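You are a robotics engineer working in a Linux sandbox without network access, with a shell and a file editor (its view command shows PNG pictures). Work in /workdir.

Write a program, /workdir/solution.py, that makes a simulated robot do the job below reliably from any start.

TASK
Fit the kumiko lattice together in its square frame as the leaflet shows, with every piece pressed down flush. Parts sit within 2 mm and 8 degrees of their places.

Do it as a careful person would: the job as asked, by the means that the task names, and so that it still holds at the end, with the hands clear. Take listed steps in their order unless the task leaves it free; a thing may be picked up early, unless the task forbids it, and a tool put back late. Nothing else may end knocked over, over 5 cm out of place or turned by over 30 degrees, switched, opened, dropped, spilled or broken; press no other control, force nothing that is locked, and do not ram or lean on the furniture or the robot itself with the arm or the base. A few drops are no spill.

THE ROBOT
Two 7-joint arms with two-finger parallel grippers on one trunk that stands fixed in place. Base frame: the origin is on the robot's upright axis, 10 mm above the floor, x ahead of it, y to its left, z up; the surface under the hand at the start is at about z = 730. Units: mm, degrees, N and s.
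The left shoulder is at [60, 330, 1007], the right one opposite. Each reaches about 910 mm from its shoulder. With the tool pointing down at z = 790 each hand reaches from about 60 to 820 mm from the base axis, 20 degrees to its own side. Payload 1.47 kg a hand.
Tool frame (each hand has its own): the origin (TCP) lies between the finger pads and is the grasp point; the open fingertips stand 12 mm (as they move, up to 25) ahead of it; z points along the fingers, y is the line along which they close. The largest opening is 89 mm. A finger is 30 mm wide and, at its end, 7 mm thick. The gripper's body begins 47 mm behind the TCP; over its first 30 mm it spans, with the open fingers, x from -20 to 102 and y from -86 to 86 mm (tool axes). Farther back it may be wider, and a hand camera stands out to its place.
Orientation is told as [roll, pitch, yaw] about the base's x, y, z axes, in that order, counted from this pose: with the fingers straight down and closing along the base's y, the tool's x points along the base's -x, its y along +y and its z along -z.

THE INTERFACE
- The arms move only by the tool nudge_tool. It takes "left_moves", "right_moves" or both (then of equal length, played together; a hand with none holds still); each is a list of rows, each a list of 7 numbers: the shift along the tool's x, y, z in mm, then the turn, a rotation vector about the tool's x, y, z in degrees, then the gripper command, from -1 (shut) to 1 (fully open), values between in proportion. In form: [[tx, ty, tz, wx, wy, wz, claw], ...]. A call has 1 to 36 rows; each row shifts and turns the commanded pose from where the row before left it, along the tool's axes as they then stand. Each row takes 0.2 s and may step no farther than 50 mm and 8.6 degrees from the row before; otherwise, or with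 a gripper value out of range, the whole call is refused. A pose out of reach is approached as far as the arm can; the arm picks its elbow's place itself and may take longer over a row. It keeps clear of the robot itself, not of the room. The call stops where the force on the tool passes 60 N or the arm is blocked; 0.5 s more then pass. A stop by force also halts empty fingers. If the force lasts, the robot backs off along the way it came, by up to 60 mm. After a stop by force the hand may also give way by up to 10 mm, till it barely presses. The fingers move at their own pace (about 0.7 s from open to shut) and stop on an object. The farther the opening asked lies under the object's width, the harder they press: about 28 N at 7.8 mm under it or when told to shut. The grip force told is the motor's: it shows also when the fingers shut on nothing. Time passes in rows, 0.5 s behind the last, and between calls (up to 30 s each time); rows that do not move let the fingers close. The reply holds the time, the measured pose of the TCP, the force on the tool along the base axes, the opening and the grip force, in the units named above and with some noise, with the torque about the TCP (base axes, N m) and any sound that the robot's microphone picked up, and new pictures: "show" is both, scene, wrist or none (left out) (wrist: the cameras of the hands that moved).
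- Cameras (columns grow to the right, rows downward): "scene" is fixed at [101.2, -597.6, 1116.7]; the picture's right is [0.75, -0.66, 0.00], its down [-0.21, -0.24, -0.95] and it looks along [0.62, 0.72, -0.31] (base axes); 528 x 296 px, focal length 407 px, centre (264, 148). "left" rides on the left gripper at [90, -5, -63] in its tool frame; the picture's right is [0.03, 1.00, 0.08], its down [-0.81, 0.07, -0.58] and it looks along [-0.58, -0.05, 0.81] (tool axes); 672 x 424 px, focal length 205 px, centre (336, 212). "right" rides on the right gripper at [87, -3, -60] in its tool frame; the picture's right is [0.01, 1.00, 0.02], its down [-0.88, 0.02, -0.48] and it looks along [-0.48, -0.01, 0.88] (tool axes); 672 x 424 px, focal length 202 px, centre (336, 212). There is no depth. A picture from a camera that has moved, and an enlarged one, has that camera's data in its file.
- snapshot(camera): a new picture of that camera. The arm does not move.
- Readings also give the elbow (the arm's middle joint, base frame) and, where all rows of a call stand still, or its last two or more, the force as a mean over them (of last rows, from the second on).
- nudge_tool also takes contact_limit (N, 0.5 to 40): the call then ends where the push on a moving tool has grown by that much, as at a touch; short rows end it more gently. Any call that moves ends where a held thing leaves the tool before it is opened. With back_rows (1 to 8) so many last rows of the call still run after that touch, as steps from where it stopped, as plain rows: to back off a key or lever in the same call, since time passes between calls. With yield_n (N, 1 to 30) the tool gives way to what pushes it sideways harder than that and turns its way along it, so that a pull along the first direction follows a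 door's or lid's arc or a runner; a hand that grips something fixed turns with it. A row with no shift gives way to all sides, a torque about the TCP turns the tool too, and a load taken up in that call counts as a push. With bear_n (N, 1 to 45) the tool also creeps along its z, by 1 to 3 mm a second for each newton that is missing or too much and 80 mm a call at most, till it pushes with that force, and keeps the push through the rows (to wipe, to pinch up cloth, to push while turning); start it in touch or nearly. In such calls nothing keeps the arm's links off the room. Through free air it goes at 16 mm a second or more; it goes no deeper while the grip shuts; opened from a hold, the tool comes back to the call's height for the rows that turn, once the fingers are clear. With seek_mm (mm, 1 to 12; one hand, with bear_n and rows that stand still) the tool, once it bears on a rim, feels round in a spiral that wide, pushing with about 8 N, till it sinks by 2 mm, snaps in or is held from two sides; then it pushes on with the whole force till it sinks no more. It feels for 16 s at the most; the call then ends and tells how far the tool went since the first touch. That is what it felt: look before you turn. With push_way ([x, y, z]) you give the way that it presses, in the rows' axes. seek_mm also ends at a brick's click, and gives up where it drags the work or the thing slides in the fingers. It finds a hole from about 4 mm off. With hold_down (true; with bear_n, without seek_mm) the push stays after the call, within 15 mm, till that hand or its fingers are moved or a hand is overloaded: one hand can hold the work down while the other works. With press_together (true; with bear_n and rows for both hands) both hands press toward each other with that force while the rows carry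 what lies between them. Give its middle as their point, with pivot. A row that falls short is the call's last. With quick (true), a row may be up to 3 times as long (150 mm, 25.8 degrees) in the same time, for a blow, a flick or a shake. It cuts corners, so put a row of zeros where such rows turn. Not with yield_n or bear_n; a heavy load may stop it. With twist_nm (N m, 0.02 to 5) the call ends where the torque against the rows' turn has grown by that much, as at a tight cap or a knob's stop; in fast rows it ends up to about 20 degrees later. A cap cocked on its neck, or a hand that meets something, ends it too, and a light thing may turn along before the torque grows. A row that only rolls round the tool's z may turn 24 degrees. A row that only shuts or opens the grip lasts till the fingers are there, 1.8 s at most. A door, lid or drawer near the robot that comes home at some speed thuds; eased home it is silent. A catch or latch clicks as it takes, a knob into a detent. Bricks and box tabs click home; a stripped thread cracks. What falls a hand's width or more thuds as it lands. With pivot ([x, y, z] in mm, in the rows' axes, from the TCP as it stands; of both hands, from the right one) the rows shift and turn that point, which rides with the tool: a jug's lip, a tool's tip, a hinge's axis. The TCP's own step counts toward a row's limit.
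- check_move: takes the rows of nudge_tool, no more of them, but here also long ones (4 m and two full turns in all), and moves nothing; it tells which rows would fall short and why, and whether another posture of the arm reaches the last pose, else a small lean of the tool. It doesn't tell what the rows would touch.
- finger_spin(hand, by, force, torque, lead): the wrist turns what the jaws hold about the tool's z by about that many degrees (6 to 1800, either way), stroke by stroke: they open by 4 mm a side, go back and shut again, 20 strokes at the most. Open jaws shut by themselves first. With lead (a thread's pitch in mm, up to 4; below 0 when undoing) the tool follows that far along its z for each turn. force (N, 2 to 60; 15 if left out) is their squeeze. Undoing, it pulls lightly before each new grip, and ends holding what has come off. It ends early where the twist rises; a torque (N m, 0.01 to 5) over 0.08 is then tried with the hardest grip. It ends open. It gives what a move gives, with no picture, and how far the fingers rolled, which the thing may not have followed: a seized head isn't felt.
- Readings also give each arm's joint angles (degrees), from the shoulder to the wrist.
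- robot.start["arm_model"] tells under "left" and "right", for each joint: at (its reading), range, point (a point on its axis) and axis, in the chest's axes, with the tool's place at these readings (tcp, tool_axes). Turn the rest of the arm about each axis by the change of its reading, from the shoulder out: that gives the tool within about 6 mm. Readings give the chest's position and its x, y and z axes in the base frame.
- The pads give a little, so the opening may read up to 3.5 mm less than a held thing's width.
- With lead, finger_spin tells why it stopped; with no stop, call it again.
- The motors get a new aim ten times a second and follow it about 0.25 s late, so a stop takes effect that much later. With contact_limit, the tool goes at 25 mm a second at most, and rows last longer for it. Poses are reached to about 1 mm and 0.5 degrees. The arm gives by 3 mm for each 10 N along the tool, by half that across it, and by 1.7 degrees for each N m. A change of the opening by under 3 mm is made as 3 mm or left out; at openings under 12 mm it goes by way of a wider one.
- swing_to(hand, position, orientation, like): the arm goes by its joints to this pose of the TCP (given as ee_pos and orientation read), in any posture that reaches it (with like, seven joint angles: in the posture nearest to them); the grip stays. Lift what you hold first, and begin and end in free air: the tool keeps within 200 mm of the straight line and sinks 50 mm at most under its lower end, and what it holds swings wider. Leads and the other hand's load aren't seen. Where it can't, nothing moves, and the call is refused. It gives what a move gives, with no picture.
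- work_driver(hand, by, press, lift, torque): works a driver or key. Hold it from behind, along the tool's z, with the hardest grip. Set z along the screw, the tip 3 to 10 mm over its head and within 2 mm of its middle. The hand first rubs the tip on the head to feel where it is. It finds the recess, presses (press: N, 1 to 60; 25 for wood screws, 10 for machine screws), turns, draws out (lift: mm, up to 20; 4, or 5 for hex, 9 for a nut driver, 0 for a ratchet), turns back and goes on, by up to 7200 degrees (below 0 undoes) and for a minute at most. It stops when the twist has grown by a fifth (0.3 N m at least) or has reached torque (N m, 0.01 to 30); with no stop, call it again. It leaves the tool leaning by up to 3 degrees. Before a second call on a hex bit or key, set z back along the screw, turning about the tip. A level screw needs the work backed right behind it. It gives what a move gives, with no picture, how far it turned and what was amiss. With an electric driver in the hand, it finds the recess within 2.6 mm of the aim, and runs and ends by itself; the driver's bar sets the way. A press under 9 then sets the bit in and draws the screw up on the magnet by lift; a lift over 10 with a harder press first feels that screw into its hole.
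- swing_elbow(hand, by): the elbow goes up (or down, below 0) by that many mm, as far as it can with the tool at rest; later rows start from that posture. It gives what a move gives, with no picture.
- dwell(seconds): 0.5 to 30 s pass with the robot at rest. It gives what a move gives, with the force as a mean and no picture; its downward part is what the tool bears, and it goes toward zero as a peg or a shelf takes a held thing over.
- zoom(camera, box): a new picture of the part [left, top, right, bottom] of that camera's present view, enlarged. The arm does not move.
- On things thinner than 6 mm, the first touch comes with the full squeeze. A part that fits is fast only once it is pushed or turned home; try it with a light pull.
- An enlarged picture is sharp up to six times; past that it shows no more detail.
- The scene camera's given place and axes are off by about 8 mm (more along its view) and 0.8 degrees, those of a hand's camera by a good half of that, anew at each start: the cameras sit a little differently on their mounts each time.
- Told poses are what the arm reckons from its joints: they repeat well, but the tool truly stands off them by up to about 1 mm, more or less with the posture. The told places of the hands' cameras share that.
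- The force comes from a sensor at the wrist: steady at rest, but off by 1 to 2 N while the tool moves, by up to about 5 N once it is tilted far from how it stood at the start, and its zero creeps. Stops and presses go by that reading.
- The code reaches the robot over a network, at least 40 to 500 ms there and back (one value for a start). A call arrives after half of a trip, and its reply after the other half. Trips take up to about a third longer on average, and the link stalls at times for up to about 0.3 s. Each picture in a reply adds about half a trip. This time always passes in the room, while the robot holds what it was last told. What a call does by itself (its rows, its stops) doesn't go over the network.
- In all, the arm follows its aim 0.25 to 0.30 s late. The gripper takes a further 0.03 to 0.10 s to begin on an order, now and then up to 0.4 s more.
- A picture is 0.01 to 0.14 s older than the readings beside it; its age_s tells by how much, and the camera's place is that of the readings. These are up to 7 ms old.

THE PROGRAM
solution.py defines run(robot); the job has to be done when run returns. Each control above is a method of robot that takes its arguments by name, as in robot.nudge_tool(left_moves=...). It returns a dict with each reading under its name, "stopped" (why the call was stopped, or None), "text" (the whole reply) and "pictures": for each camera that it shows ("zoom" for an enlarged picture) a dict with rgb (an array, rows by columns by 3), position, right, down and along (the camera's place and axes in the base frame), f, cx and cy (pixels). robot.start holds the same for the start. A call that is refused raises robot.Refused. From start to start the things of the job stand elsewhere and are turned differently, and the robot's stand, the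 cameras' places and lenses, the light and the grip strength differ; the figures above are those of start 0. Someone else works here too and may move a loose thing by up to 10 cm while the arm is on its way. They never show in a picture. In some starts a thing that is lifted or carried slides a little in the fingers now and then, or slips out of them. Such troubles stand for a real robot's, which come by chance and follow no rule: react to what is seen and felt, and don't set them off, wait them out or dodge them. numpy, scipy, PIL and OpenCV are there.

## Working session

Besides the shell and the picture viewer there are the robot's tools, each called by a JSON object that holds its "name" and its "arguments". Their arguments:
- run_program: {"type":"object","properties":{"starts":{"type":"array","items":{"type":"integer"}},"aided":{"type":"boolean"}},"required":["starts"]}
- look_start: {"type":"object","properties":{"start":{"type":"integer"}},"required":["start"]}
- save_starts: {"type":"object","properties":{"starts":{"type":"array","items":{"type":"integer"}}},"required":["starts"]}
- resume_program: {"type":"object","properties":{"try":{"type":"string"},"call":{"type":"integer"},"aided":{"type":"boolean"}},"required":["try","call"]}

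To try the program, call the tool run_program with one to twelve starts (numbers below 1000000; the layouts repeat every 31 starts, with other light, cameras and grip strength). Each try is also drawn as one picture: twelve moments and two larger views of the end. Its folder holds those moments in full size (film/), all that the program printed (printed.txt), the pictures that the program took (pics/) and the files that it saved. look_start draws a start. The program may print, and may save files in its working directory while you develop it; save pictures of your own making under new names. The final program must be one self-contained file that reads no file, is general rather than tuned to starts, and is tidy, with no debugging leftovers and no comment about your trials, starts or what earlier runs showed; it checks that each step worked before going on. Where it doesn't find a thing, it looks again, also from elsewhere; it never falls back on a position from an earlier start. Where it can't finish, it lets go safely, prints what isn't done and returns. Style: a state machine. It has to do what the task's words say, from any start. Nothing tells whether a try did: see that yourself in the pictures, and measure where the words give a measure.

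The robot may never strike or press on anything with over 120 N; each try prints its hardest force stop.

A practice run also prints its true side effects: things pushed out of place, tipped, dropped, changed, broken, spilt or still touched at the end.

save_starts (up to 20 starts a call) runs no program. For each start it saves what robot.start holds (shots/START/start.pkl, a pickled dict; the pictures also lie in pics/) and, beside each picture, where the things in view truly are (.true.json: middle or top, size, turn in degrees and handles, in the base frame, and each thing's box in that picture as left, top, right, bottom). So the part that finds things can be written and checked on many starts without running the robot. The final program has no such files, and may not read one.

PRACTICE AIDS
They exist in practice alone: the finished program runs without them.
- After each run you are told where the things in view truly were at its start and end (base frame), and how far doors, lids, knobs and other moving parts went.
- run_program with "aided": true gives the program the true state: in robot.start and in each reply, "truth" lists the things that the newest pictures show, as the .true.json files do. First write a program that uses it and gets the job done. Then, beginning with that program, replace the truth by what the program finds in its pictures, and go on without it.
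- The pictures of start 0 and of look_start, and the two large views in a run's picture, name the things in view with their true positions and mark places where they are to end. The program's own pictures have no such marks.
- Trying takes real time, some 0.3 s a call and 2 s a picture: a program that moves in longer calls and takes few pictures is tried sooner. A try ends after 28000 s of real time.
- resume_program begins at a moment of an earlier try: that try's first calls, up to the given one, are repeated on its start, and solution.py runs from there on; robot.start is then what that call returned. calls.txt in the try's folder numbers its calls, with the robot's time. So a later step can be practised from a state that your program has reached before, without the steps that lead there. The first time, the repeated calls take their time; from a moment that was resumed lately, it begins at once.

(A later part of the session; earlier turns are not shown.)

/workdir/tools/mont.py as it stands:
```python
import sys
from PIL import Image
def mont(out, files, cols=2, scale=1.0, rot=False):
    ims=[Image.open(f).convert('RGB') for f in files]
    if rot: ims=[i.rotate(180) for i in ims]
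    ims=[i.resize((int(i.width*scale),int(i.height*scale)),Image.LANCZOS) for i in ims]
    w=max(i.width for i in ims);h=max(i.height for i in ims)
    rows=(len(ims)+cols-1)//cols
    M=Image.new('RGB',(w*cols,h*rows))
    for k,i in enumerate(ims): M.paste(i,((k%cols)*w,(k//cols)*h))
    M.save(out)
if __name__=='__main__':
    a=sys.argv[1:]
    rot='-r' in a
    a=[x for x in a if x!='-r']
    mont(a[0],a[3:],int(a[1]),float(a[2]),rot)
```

View /workdir/view/a.png

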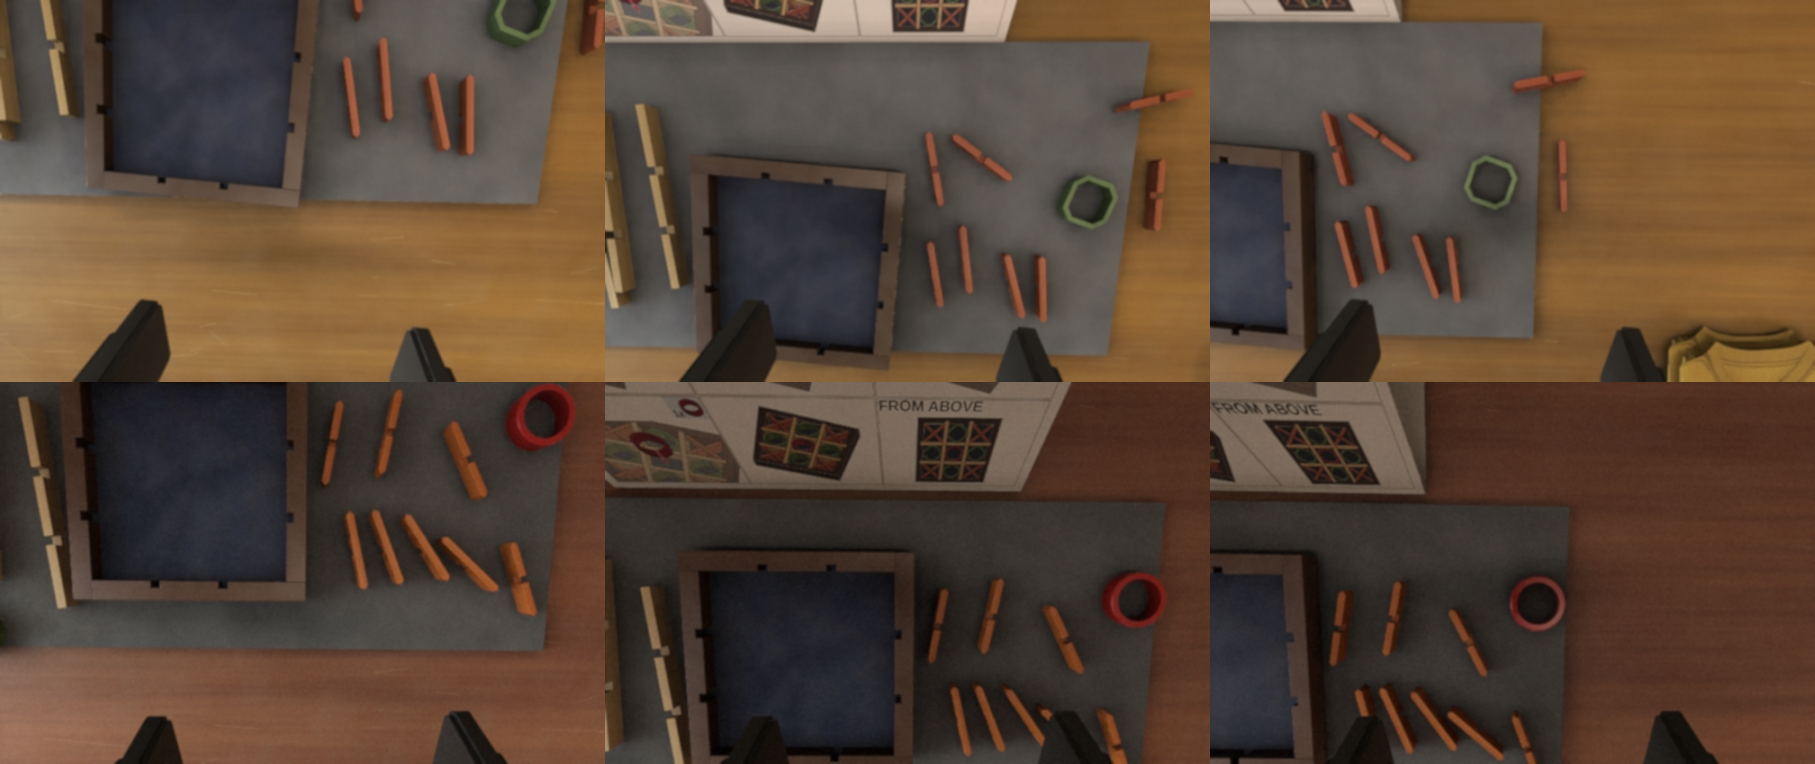

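```bash
cd /workdir && python tools/mont.py -r view/a.png 2 1 runs/010_start124/pics/019_zoom.png $(ls runs/010_start134/pics/*zoom.png | sed -n 8p)
```

```text
(no output)
```

View /workdir/view/a.png

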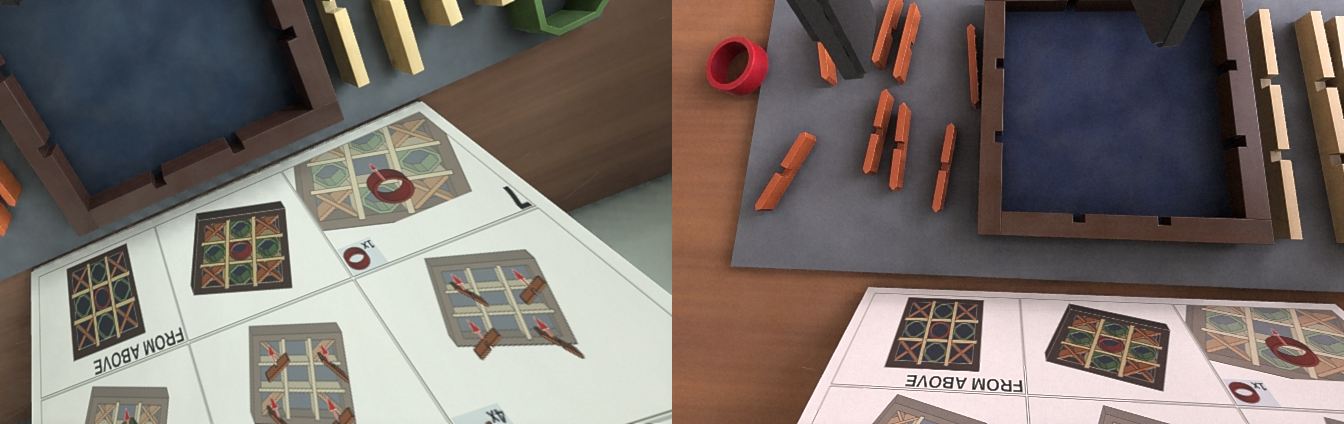

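```bash
cd /workdir && cut -c1-200 runs/011_start1/log.txt | sed 's/ q \[.*\]//' | sed -n 1,60p; ls runs/009*; head -c 1500 runs/009*/calls.txt
```

```text
[1]   . l swing 0  t 3.9 [479.8, 290.5, 999.6] [-0.1, -0.1, -180.0] F [-0.2, 0.1, -0.2] M [-0.02, -0.03, 0.01] op 88.8 g 0.0  
[2]   . r swing 0  t 7.9 [480.2, -290.1, 999.8] [-0.1, -0.1, 179.8] F [0.2, 0.2, 0.0] M [-0.03, 0.04, 0.0] op 88.8 g 0.1  
[3]   . r nudge 8  t 10.4 [400.1, -360.1, 999.8] [0.0, -0.1, 179.9] F [0.2, -0.4, 0.1] M [0.06, 0.05, 0.0] op 88.8 g 0.2  
[4]   . l nudge 11  t 13.5 [579.9, 79.1, 1001.2] [0.1, 25.0, -179.9] F [-0.9, -0.4, -0.1] M [0.03, -0.13, 0.04] op 88.8 g 0.1  
[5]     fit sight frame 1 moved [ 1.76 -1.42  5.55 -0.14  0.08  1.11] sup 0.50 n 407
[6]   . l nudge 10  t 18.1 [586.7, 1.9, 829.5] [0.1, 25.0, -180.0] F [-0.9, -0.2, -0.3] M [0.0, -0.15, 0.02] op 88.8 g 0.0  
[7]     fit sight frame 1 moved [ 2.2   1.06  7.57 -0.14  0.07 -1.82] sup 0.56 n 355
[8]   . l nudge 18  t 24.3 [621.9, 60.9, 864.8] [-0.2, 0.0, 94.9] F [0.2, 0.1, 0.0] M [-0.01, 0.02, 0.0] op 88.8 g 0.1  
[9]     fit sight frame 1 moved [ 2.14  2.33  6.82  0.07  0.22 -1.72] sup 0.61 n 264
[10]   . l nudge 26  t 32.2 [581.1, 1.1, 875.4] [-0.2, 10.0, -124.9] F [-0.5, 0.0, 0.3] M [-0.03, -0.07, 0.0] op 88.8 g 0.0  
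[11]     fit sight frame 1 moved [ 2.85 -0.11  8.61 -0.01 -0.11  1.21] sup 0.57 n 394
[12]   . l nudge 19  t 38.7 [601.9, 21.6, 874.6] [0.2, 45.2, 155.0] F [-1.4, -0.8, -0.6] M [0.05, -0.2, 0.15] op 88.8 g 0.0  
[13]     fit sight frame 1 moved [-0.54  1.53 10.16 -0.16  0.09 -1.84] sup 0.55 n 371
[13] cal 239.87031252625277 [662.4   -0.7  763.65   0.     0.    -7.74] [0.25 0.21 0.09 0.08 0.12]
[14]   . l nudge 2  t 42.5 [601.9, 21.6, 874.6] [0.2, 45.2, 155.1] F [-1.3, -0.9, -0.7] M [0.05, -0.2, 0.16] op 0.0 g 22.6  
[15]   . l nudge 12  t 45.9 [552.7, 14.3, 801.4] [-0.2, -0.1, 171.9] F [-0.2, 0.3, 0.1] M [-0.05, -0.04, 0.0] op 0.0 g 22.1  
[16]   . l nudge 10 {'contact_limit': 2} t 48.1 [553.1, 14.0, 797.8] [-0.2, -0.1, 171.9] F [0.0, 0.3, 0.7] M [-0.03, -0.03, 0.0] op 0.0 g 22.9 stopped in row 7 (left ha
[16] RES tip 0 0.0 24.832670037815774 23.458639865002144
[17]   . l nudge 2  t 49.4 [552.4, 14.9, 812.4] [-0.2, -0.1, 171.9] F [-0.1, 0.1, 0.0] M [-0.01, -0.03, 0.0] op 0.0 g 22.5  
[18]   . l nudge 2  t 50.9 [552.5, 14.8, 812.3] [-0.2, -0.1, 172.2] F [-0.2, 0.2, 0.0] M [-0.03, -0.04, 0.0] op 12.0 g 0.1  
[19]   . l nudge 6  t 53.0 [552.6, 13.6, 802.2] [-0.2, -0.1, 172.2] F [-0.4, 0.1, 0.0] M [-0.01, -0.07, -0.01] op 12.0 g 0.0  
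[20]   . l nudge 10 {'contact_limit': 2} t 55.3 [553.0, 13.7, 798.6] [-0.2, -0.1, 172.2] F [-0.3, 0.2, 0.6] M [0.0, -0.03, 0.0] op 12.0 g 0.1 stopped in row 7 (left han
[20] RES tip 12 12.0 25.632670037815842 24.118120870983926
[21]   . l nudge 2  t 56.7 [552.5, 14.3, 813.4] [-0.2, -0.1, 172.2] F [-0.2, 0.6, 0.2] M [-0.08, -0.04, 0.0] op 12.0 g 0.1  
[22]   . l nudge 2  t 58.4 [552.5, 14.2, 813.3] [-0.2, -0.1, 172.2] F [-0.2, 0.5, 0.1] M [-0.06, -0.03, 0.0] op 55.2 g 0.0  
[23]   . l nudge 6  t 60.5 [553.5, 14.0, 799.0] [0.3, 0.0, 172.1] F [-0.2, 0.2, 0.2] M [-0.02, -0.03, 0.0] op 55.2 g 0.1  
[24]   . l nudge 10 {'contact_limit': 2} t 62.5 [553.8, 14.0, 795.5] [0.2, 0.0, 172.2] F [-0.3, 0.2, 0.5] M [0.0, -0.05, 0.0] op 55.2 g 0.5 stopped in row 6 (left hand)
[24] RES tip 55 55.2 22.53267003781582 20.995270054320596
[25]   . l nudge 2  t 63.8 [553.0, 14.3, 810.4] [0.2, 0.1, 172.2] F [-0.4, 0.2, 0.1] M [-0.02, -0.06, -0.01] op 55.2 g 0.1  
[26]   . l nudge 2  t 65.5 [553.0, 14.2, 810.3] [0.2, 0.1, 172.2] F [-0.3, 0.1, 0.0] M [-0.01, -0.04, 0.0] op 0.0 g 16.4  
[27]   . l nudge 9  t 68.2 [673.5, 78.9, 793.8] [0.2, 0.0, 172.1] F [-0.6, 0.0, -0.2] M [0.0, -0.09, 0.0] op 0.0 g 16.4  
[28]   . l nudge 19 {'contact_limit': 2} t 72.6 [675.2, 91.4, 794.0] [0.3, 0.1, 172.2] F [-0.3, -0.9, 0.1] M [-0.01, -0.06, 0.01] op 0.0 g 16.8 stopped in row 18 (left 
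[28] RES side 3 [ 0.28 -7.35 -2.43] 0.0
[29]   . l nudge 2  t 73.9 [673.6, 81.6, 793.2] [0.2, 0.0, 172.2] F [-0.4, 0.5, 0.0] M [-0.07, -0.05, 0.0] op 0.0 g 17.0  
[30]   . l nudge 6  t 76.1 [673.3, 78.8, 789.7] [-0.2, 0.3, 172.1] F [-0.4, 0.0, 0.1] M [0.0, -0.07, 0.0] op 0.0 g 16.3  
[31]   . l nudge 19 {'contact_limit': 2} t 80.5 [674.8, 91.5, 790.0] [-0.2, 0.3, 172.2] F [-0.4, -0.8, 0.1] M [0.0, -0.03, 0.01] op 0.0 g 16.2 stopped in row 18 (left h
[31] RES side 7 [-0.13 -7.3  -6.43] 0.0
[32]   . l nudge 2  t 81.8 [673.9, 81.3, 790.0] [-0.2, 0.3, 172.2] F [0.1, 0.0, 0.0] M [-0.01, 0.02, 0.0] op 0.0 g 16.7  
[33]   . l nudge 6  t 83.8 [672.9, 79.6, 786.1] [0.0, -0.4, 172.7] F [-0.3, 0.1, 0.0] M [-0.02, -0.04, 0.0] op 0.0 g 16.5  
[34]   . l nudge 19 {'contact_limit': 2} t 86.8 [673.9, 84.9, 786.5] [0.0, -0.4, 172.7] F [-0.4, -0.6, 0.2] M [-0.01, 0.01, 0.0] op 0.0 g 17.0 stopped in row 10 (left h
[34] RES side 10 [ -0.14 -13.96  -9.93] 0.0
[35]   . l nudge 2  t 88.1 [672.5, 75.0, 785.7] [0.0, -0.4, 172.7] F [0.1, 0.0, 0.3] M [0.0, 0.01, 0.0] op 0.0 g 16.6  
[36]   . l nudge 6  t 90.2 [673.2, 79.4, 784.2] [0.2, 0.1, 172.1] F [-0.2, 0.1, 0.0] M [0.0, -0.04, 0.0] op 0.0 g 16.8  
[37]   . l nudge 19 {'contact_limit': 2} t 93.2 [674.1, 84.9, 784.0] [0.2, 0.1, 172.2] F [-0.6, -0.6, 0.1] M [-0.01, -0.05, 0.0] op 0.0 g 16.5 stopped in row 10 (left h
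[37] RES side 13 [  0.06 -13.93 -12.43] 0.0
[38]   . l nudge 2  t 94.5 [673.2, 75.5, 784.0] [0.2, 0.1, 172.2] F [-0.3, -0.2, 0.1] M [0.04, -0.05, 0.0] op 0.0 g 16.9  
[39]   . l nudge 6  t 96.6 [672.6, 78.9, 779.6] [-0.2, 0.3, 172.1] F [-0.3, -0.1, -0.1] M [0.03, -0.06, 0.0] op 0.0 g 16.9  
[40]   . l nudge 19 {'contact_limit': 2} t 99.6 [673.6, 85.0, 779.6] [-0.2, 0.3, 172.1] F [-0.4, -0.9, 0.1] M [0.0, -0.05, 0.0] op 0.0 g 16.2 stopped in row 11 (left ha
[40] RES side 17 [ -0.45 -13.9  -16.83] 0.0
[41]   . l nudge 2  t 101.0 [672.4, 75.4, 779.6] [-0.2, 0.3, 172.1] F [-0.2, -0.2, -0.3] M [0.04, -0.04, 0.0] op 0.0 g 16.9  
[42]   . l nudge 8  t 103.5 [584.8, 10.5, 793.2] [0.2, -0.2, 172.2] F [-0.3, -0.2, -0.1] M [0.04, -0.05, 0.0] op 0.0 g 16.7  
[43]   . l nudge 16 {'contact_limit': 2} t 106.4 [578.4, 10.7, 793.6] [0.2, -0.2, 172.1] F [0.3, -0.2, -0.3] M [0.02, -0.06, 0.0] op 0.0 g 16.5 stopped in row 10 (left 
[43] RES edge 3 [15.56 -0.03 -2.83]
[44]   . l nudge 2  t 107.8 [585.3, 9.9, 793.2] [0.2, -0.3, 172.1] F [-0.3, -0.2, -0.2] M [0.03, -0.04, 0.0] op 0.0 g 17.0  
[45]   . l nudge 6  t 109.8 [584.5, 9.4, 787.1] [-0.2, 0.0, 172.1] F [-0.5, 0.0, -0.2] M [0.0, -0.09, 0.0] op 0.0 g 16.4  
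[46]   . l nudge 16 {'contact_limit': 2} t 112.7 [578.2, 10.7, 787.2] [-0.2, 0.0, 172.1] F [0.3, 0.1, -0.1] M [0.0, -0.05, 0.0] op 0.0 g 16.1 stopped in row 10 (left ha
[46] RES edge 10 [15.36 -0.05 -9.23]
[47]   . l nudge 2  t 114.0 [585.2, 9.8, 786.7] [-0.2, 0.0, 172.1] F [-0.3, -0.1, 0.1] M [0.01, -0.06, 0.0] op 0.0 g 16.8  
[48]   . l nudge 6  t 116.1 [584.2, 9.3, 779.6] [-0.2, 0.0, 172.6] F [-0.4, 0.0, 0.4] M [0.01, -0.06, 0.0] op 0.0 g 17.0  
[49]   . l nudge 16 {'contact_limit': 2} t 119.0 [578.2, 10.2, 779.7] [-0.2, 0.0, 172.6] F [0.0, 0.0, 0.0] M [0.02, -0.07, -0.01] op 0.0 g 16.8 stopped in row 10 (left 
calls.txt
film
film.png
log.txt
pics
printed.txt
solution.py
1 3.9 s swing_to
2 7.9 s swing_to
3 8.2 s snapshot
4 8.8 s snapshot
5 11.4 s nudge_tool
6 12.7 s nudge_tool
7 14.0 s nudge_tool
8 15.3 s nudge_tool
9 16.6 s nudge_tool
10 17.0 s snapshot
11 19.3 s nudge_tool
12 20.8 s nudge_tool
13 21.2 s snapshot
14 21.8 s snapshot
15 23.2 s nudge_tool
16 23.6 s snapshot
17 24.2 s snapshot
18 28.0 s nudge_tool
19 29.3 s nudge_tool
20 30.7 s nudge_tool
21 32.0 s nudge_tool
22 33.3 s nudge_tool
23 33.7 s snapshot
24 34.3 s snapshot
25 35.6 s nudge_tool
26 37.4 s nudge_tool
27 37.7 s snapshot
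28 38.3 s snapshot
29 39.9 s dwell
30 43.7 s nudge_tool
31 44.1 s snapshot
32 44.6 s snapshot
33 46.2 s dwell
34 48.7 s nudge_tool
35 50.0 s dwell
36 50.5 s snapshot
37 51.1 s snapshot
38 52.8 s nudge_tool
39 54.3 s nudge_tool
40 55.8 s nudge_tool
41 57.3 s nudge_tool
42 58.8 s nudge_tool
43 60.3 s nudge_tool
44 61.8 s nudge_tool
45 63.3 s nudge_tool
46 63.7 s snapshot
47 64.2 s snapshot
48 65.9 s nudge_tool
49 66.3 s snapshot
50 66.8 s snapshot
51 68.5 s nudge_tool
52 68.8 s snapshot
53 69.4 s snapshot
```

```bash
cd /workdir && cut -c1-200 runs/011_start1/log.txt | sed 's/ q \[.*\]//; s/stopped in row/S/; s/ M \[[^]]*\]//' | sed -n 61,100p | cut -c1-150; grep -n "def run" -A60 runs/011_start1/solution.py | sed -n 20,52p | cut -c1-220
```

```text
[49] RES edge 17 [ 15.43  -0.55 -16.73]
[50]   . l nudge 2  t 120.3 [584.9, 9.5, 779.9] [-0.2, 0.0, 172.6] F [-0.2, 0.0, -0.1] op 0.0 g 16.9  
[51]   . l nudge 6  t 122.4 [579.4, 10.9, 785.9] [0.2, -0.1, 172.1] F [-0.4, -0.1, -0.3] op 0.0 g 17.1  
[52]   . l nudge 2  t 123.7 [578.3, 10.7, 785.8] [0.2, 0.0, 172.1] F [0.7, 0.3, -0.5] op 0.0 g 16.0  
[52] RES push [ 0.7  0.3 -0.5]
[53]   . l nudge 2  t 125.0 [578.2, 10.7, 785.8] [0.2, 0.1, 172.2] F [2.9, 0.0, -1.0] op 0.0 g 16.6  
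[53] RES push [ 2.9  0.  -1. ]
[54]   . l nudge 2  t 126.4 [578.2, 10.8, 785.9] [0.3, 0.3, 172.2] F [5.0, -1.4, -0.3] op 0.0 g 21.9  
[54] RES push [ 5.  -1.4 -0.3]
[55]   . l nudge 2  t 127.7 [578.0, 10.9, 786.1] [0.3, 0.4, 172.3] F [6.9, -1.8, -0.1] op 0.0 g 22.6  
[55] RES push [ 6.9 -1.8 -0.1]
[56]   . l nudge 2  t 129.0 [576.9, 11.5, 786.8] [0.3, 0.5, 172.3] F [7.1, -1.7, -0.3] op 0.0 g 22.5  
[56] RES push [ 7.1 -1.7 -0.3]
[57]   . l nudge 2  t 130.3 [582.8, 10.3, 785.8] [0.2, -0.1, 172.1] F [-0.3, -0.2, -0.4] op 0.0 g 16.4  
[58]       TRUE 0 lattice frame [661.0, -1.0, 758.0] -98.0 0 [743.0, 773.0]
[58]       TRUE 4 long bar [655.0, 265.0, 753.0] 176.0 180 [743.0, 762.0]
[59]   . l nudge 12  t 134.2 [654.9, 264.8, 790.6] [0.1, 0.2, 176.0] F [-0.7, 0.0, -0.3] op 0.0 g 16.6  
[60]   . l nudge 10 {'contact_limit': 2} t 136.5 [655.0, 265.0, 786.4] [0.1, 0.2, 176.1] F [-0.5, 0.0, 0.0] op 0.0 g 16.5 S 7 (left ha
[61]   . l nudge 2  t 137.8 [655.1, 265.0, 786.3] [0.1, 0.2, 176.1] F [-0.8, 0.1, 2.0] op 0.0 g 22.1  
[61] RES drag [655.1 265.  786.3] [-0.8  0.1  2. ]
[62]   . l nudge 12  t 141.2 [626.1, 267.2, 786.2] [0.1, 0.3, 176.1] F [1.1, -0.2, 2.9] op 0.0 g 22.4  
[62] RES drag [626.1 267.2 786.2] [ 1.1 -0.2  2.9]
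[63]       TRUE 4 long bar [655.0, 265.0, 752.0] 176.0 180 [743.0, 762.0]
[64]   . l nudge 9  t 144.4 [626.4, 282.7, 786.2] [0.1, 0.2, 176.1] F [0.4, 1.4, 3.1] op 0.0 g 16.3  
[64] RES drag [626.4 282.7 786.2] [0.4 1.4 3.1]
[65]       TRUE 4 long bar [655.0, 272.0, 752.0] 176.0 135 [742.0, 762.0]
[66]   . l nudge 3  t 146.5 [626.3, 282.2, 835.3] [0.1, 0.3, 176.1] F [-0.7, 0.0, -0.4] op 0.0 g 17.3  
[67]       TRUE 4 long bar [656.0, 279.0, 748.0] 176.0 90 [743.0, 753.0]
[67] END real 113
726-        r=robot.snapshot(camera='scene')
727-        for i in idx:
728-            x=r['truth'][i];log('      TRUE',i,x['name'],x['centre'],x['yaw'],x['tilt'],x['foot_top_z'])
729-        return r['truth']
730-    T=fr@shift(z=8*u)
731-    for w in (0,12,55):
732-        a.grip(w);a.travel(T@shift(-95*u,0,fingertip(w)+5),T.t[2]+50)
733-        a.follow([a.pose.shifted(-10*UP)],1,contact_limit=2);log('RES tip',w,a.opening,(T.inv()@a.pose).t[2],fingertip(w))
734-        a.move(a.pose.shifted(15*UP))
735-    a.grip(0)
736-    for depth in (3,7,10,13,17):
737-        a.travel(T@shift(0,FRAME_IN*u-20,fingertip(0)-depth),T.t[2]+40 if depth==3 else 0)
738-        a.follow([a.pose@shift(y=18)],1,contact_limit=2);log('RES side',depth,(T.inv()@a.pose).t-(0,FRAME_IN*u,fingertip(0)),a.opening)
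739-        a.move(a.pose@shift(y=-10))
740-    for depth in (3,10,17):
741-        a.travel(T@shift(-FRAME_IN*u+22,0,fingertip(0)-depth))
742-        a.follow([a.pose@shift(-15)],1,contact_limit=2);log('RES edge',depth,(T.inv()@a.pose).t-(-FRAME_IN*u,0,fingertip(0)))
743-        a.move(a.pose@shift(7))
744-    a.travel(T@shift(-FRAME_IN*u+16,0,fingertip(0)-10))
745-    for i in range(5): a.move(a.pose@shift(-1.2));log('RES push',a.force)
746-    a.move(a.pose@shift(10))
747-    t=tru(0,4);b=t[4]
748-    a.travel(hand_pose([*b['centre'][:2],b['foot_top_z'][1]+29],wrap(b['yaw'],180)),T.t[2]+60)
749-    a.follow([a.pose.shifted(-10*UP)],1,contact_limit=2);a.move(a.pose.shifted(-1.2*UP));log('RES drag',a.pose.t,a.force)
750-    a.move(a.pose@shift(-30),step=3);log('RES drag',a.pose.t,a.force);tru(4)
751-    a.move(a.pose@shift(y=15),step=2);log('RES drag',a.pose.t,a.force);tru(4)
752-    a.move(a.pose.shifted(50*UP));tru(4)
753-
754-
755-# ======================= development hooks (not in the final program)
756-import pickle as _pk, time as _tm, zlib as _zl
757-np.set_printoptions(precision=2, suppress=True, linewidth=200)
758-_LOG = open('log.txt', 'w'); _N = [0]; _T0=_tm.time()
```

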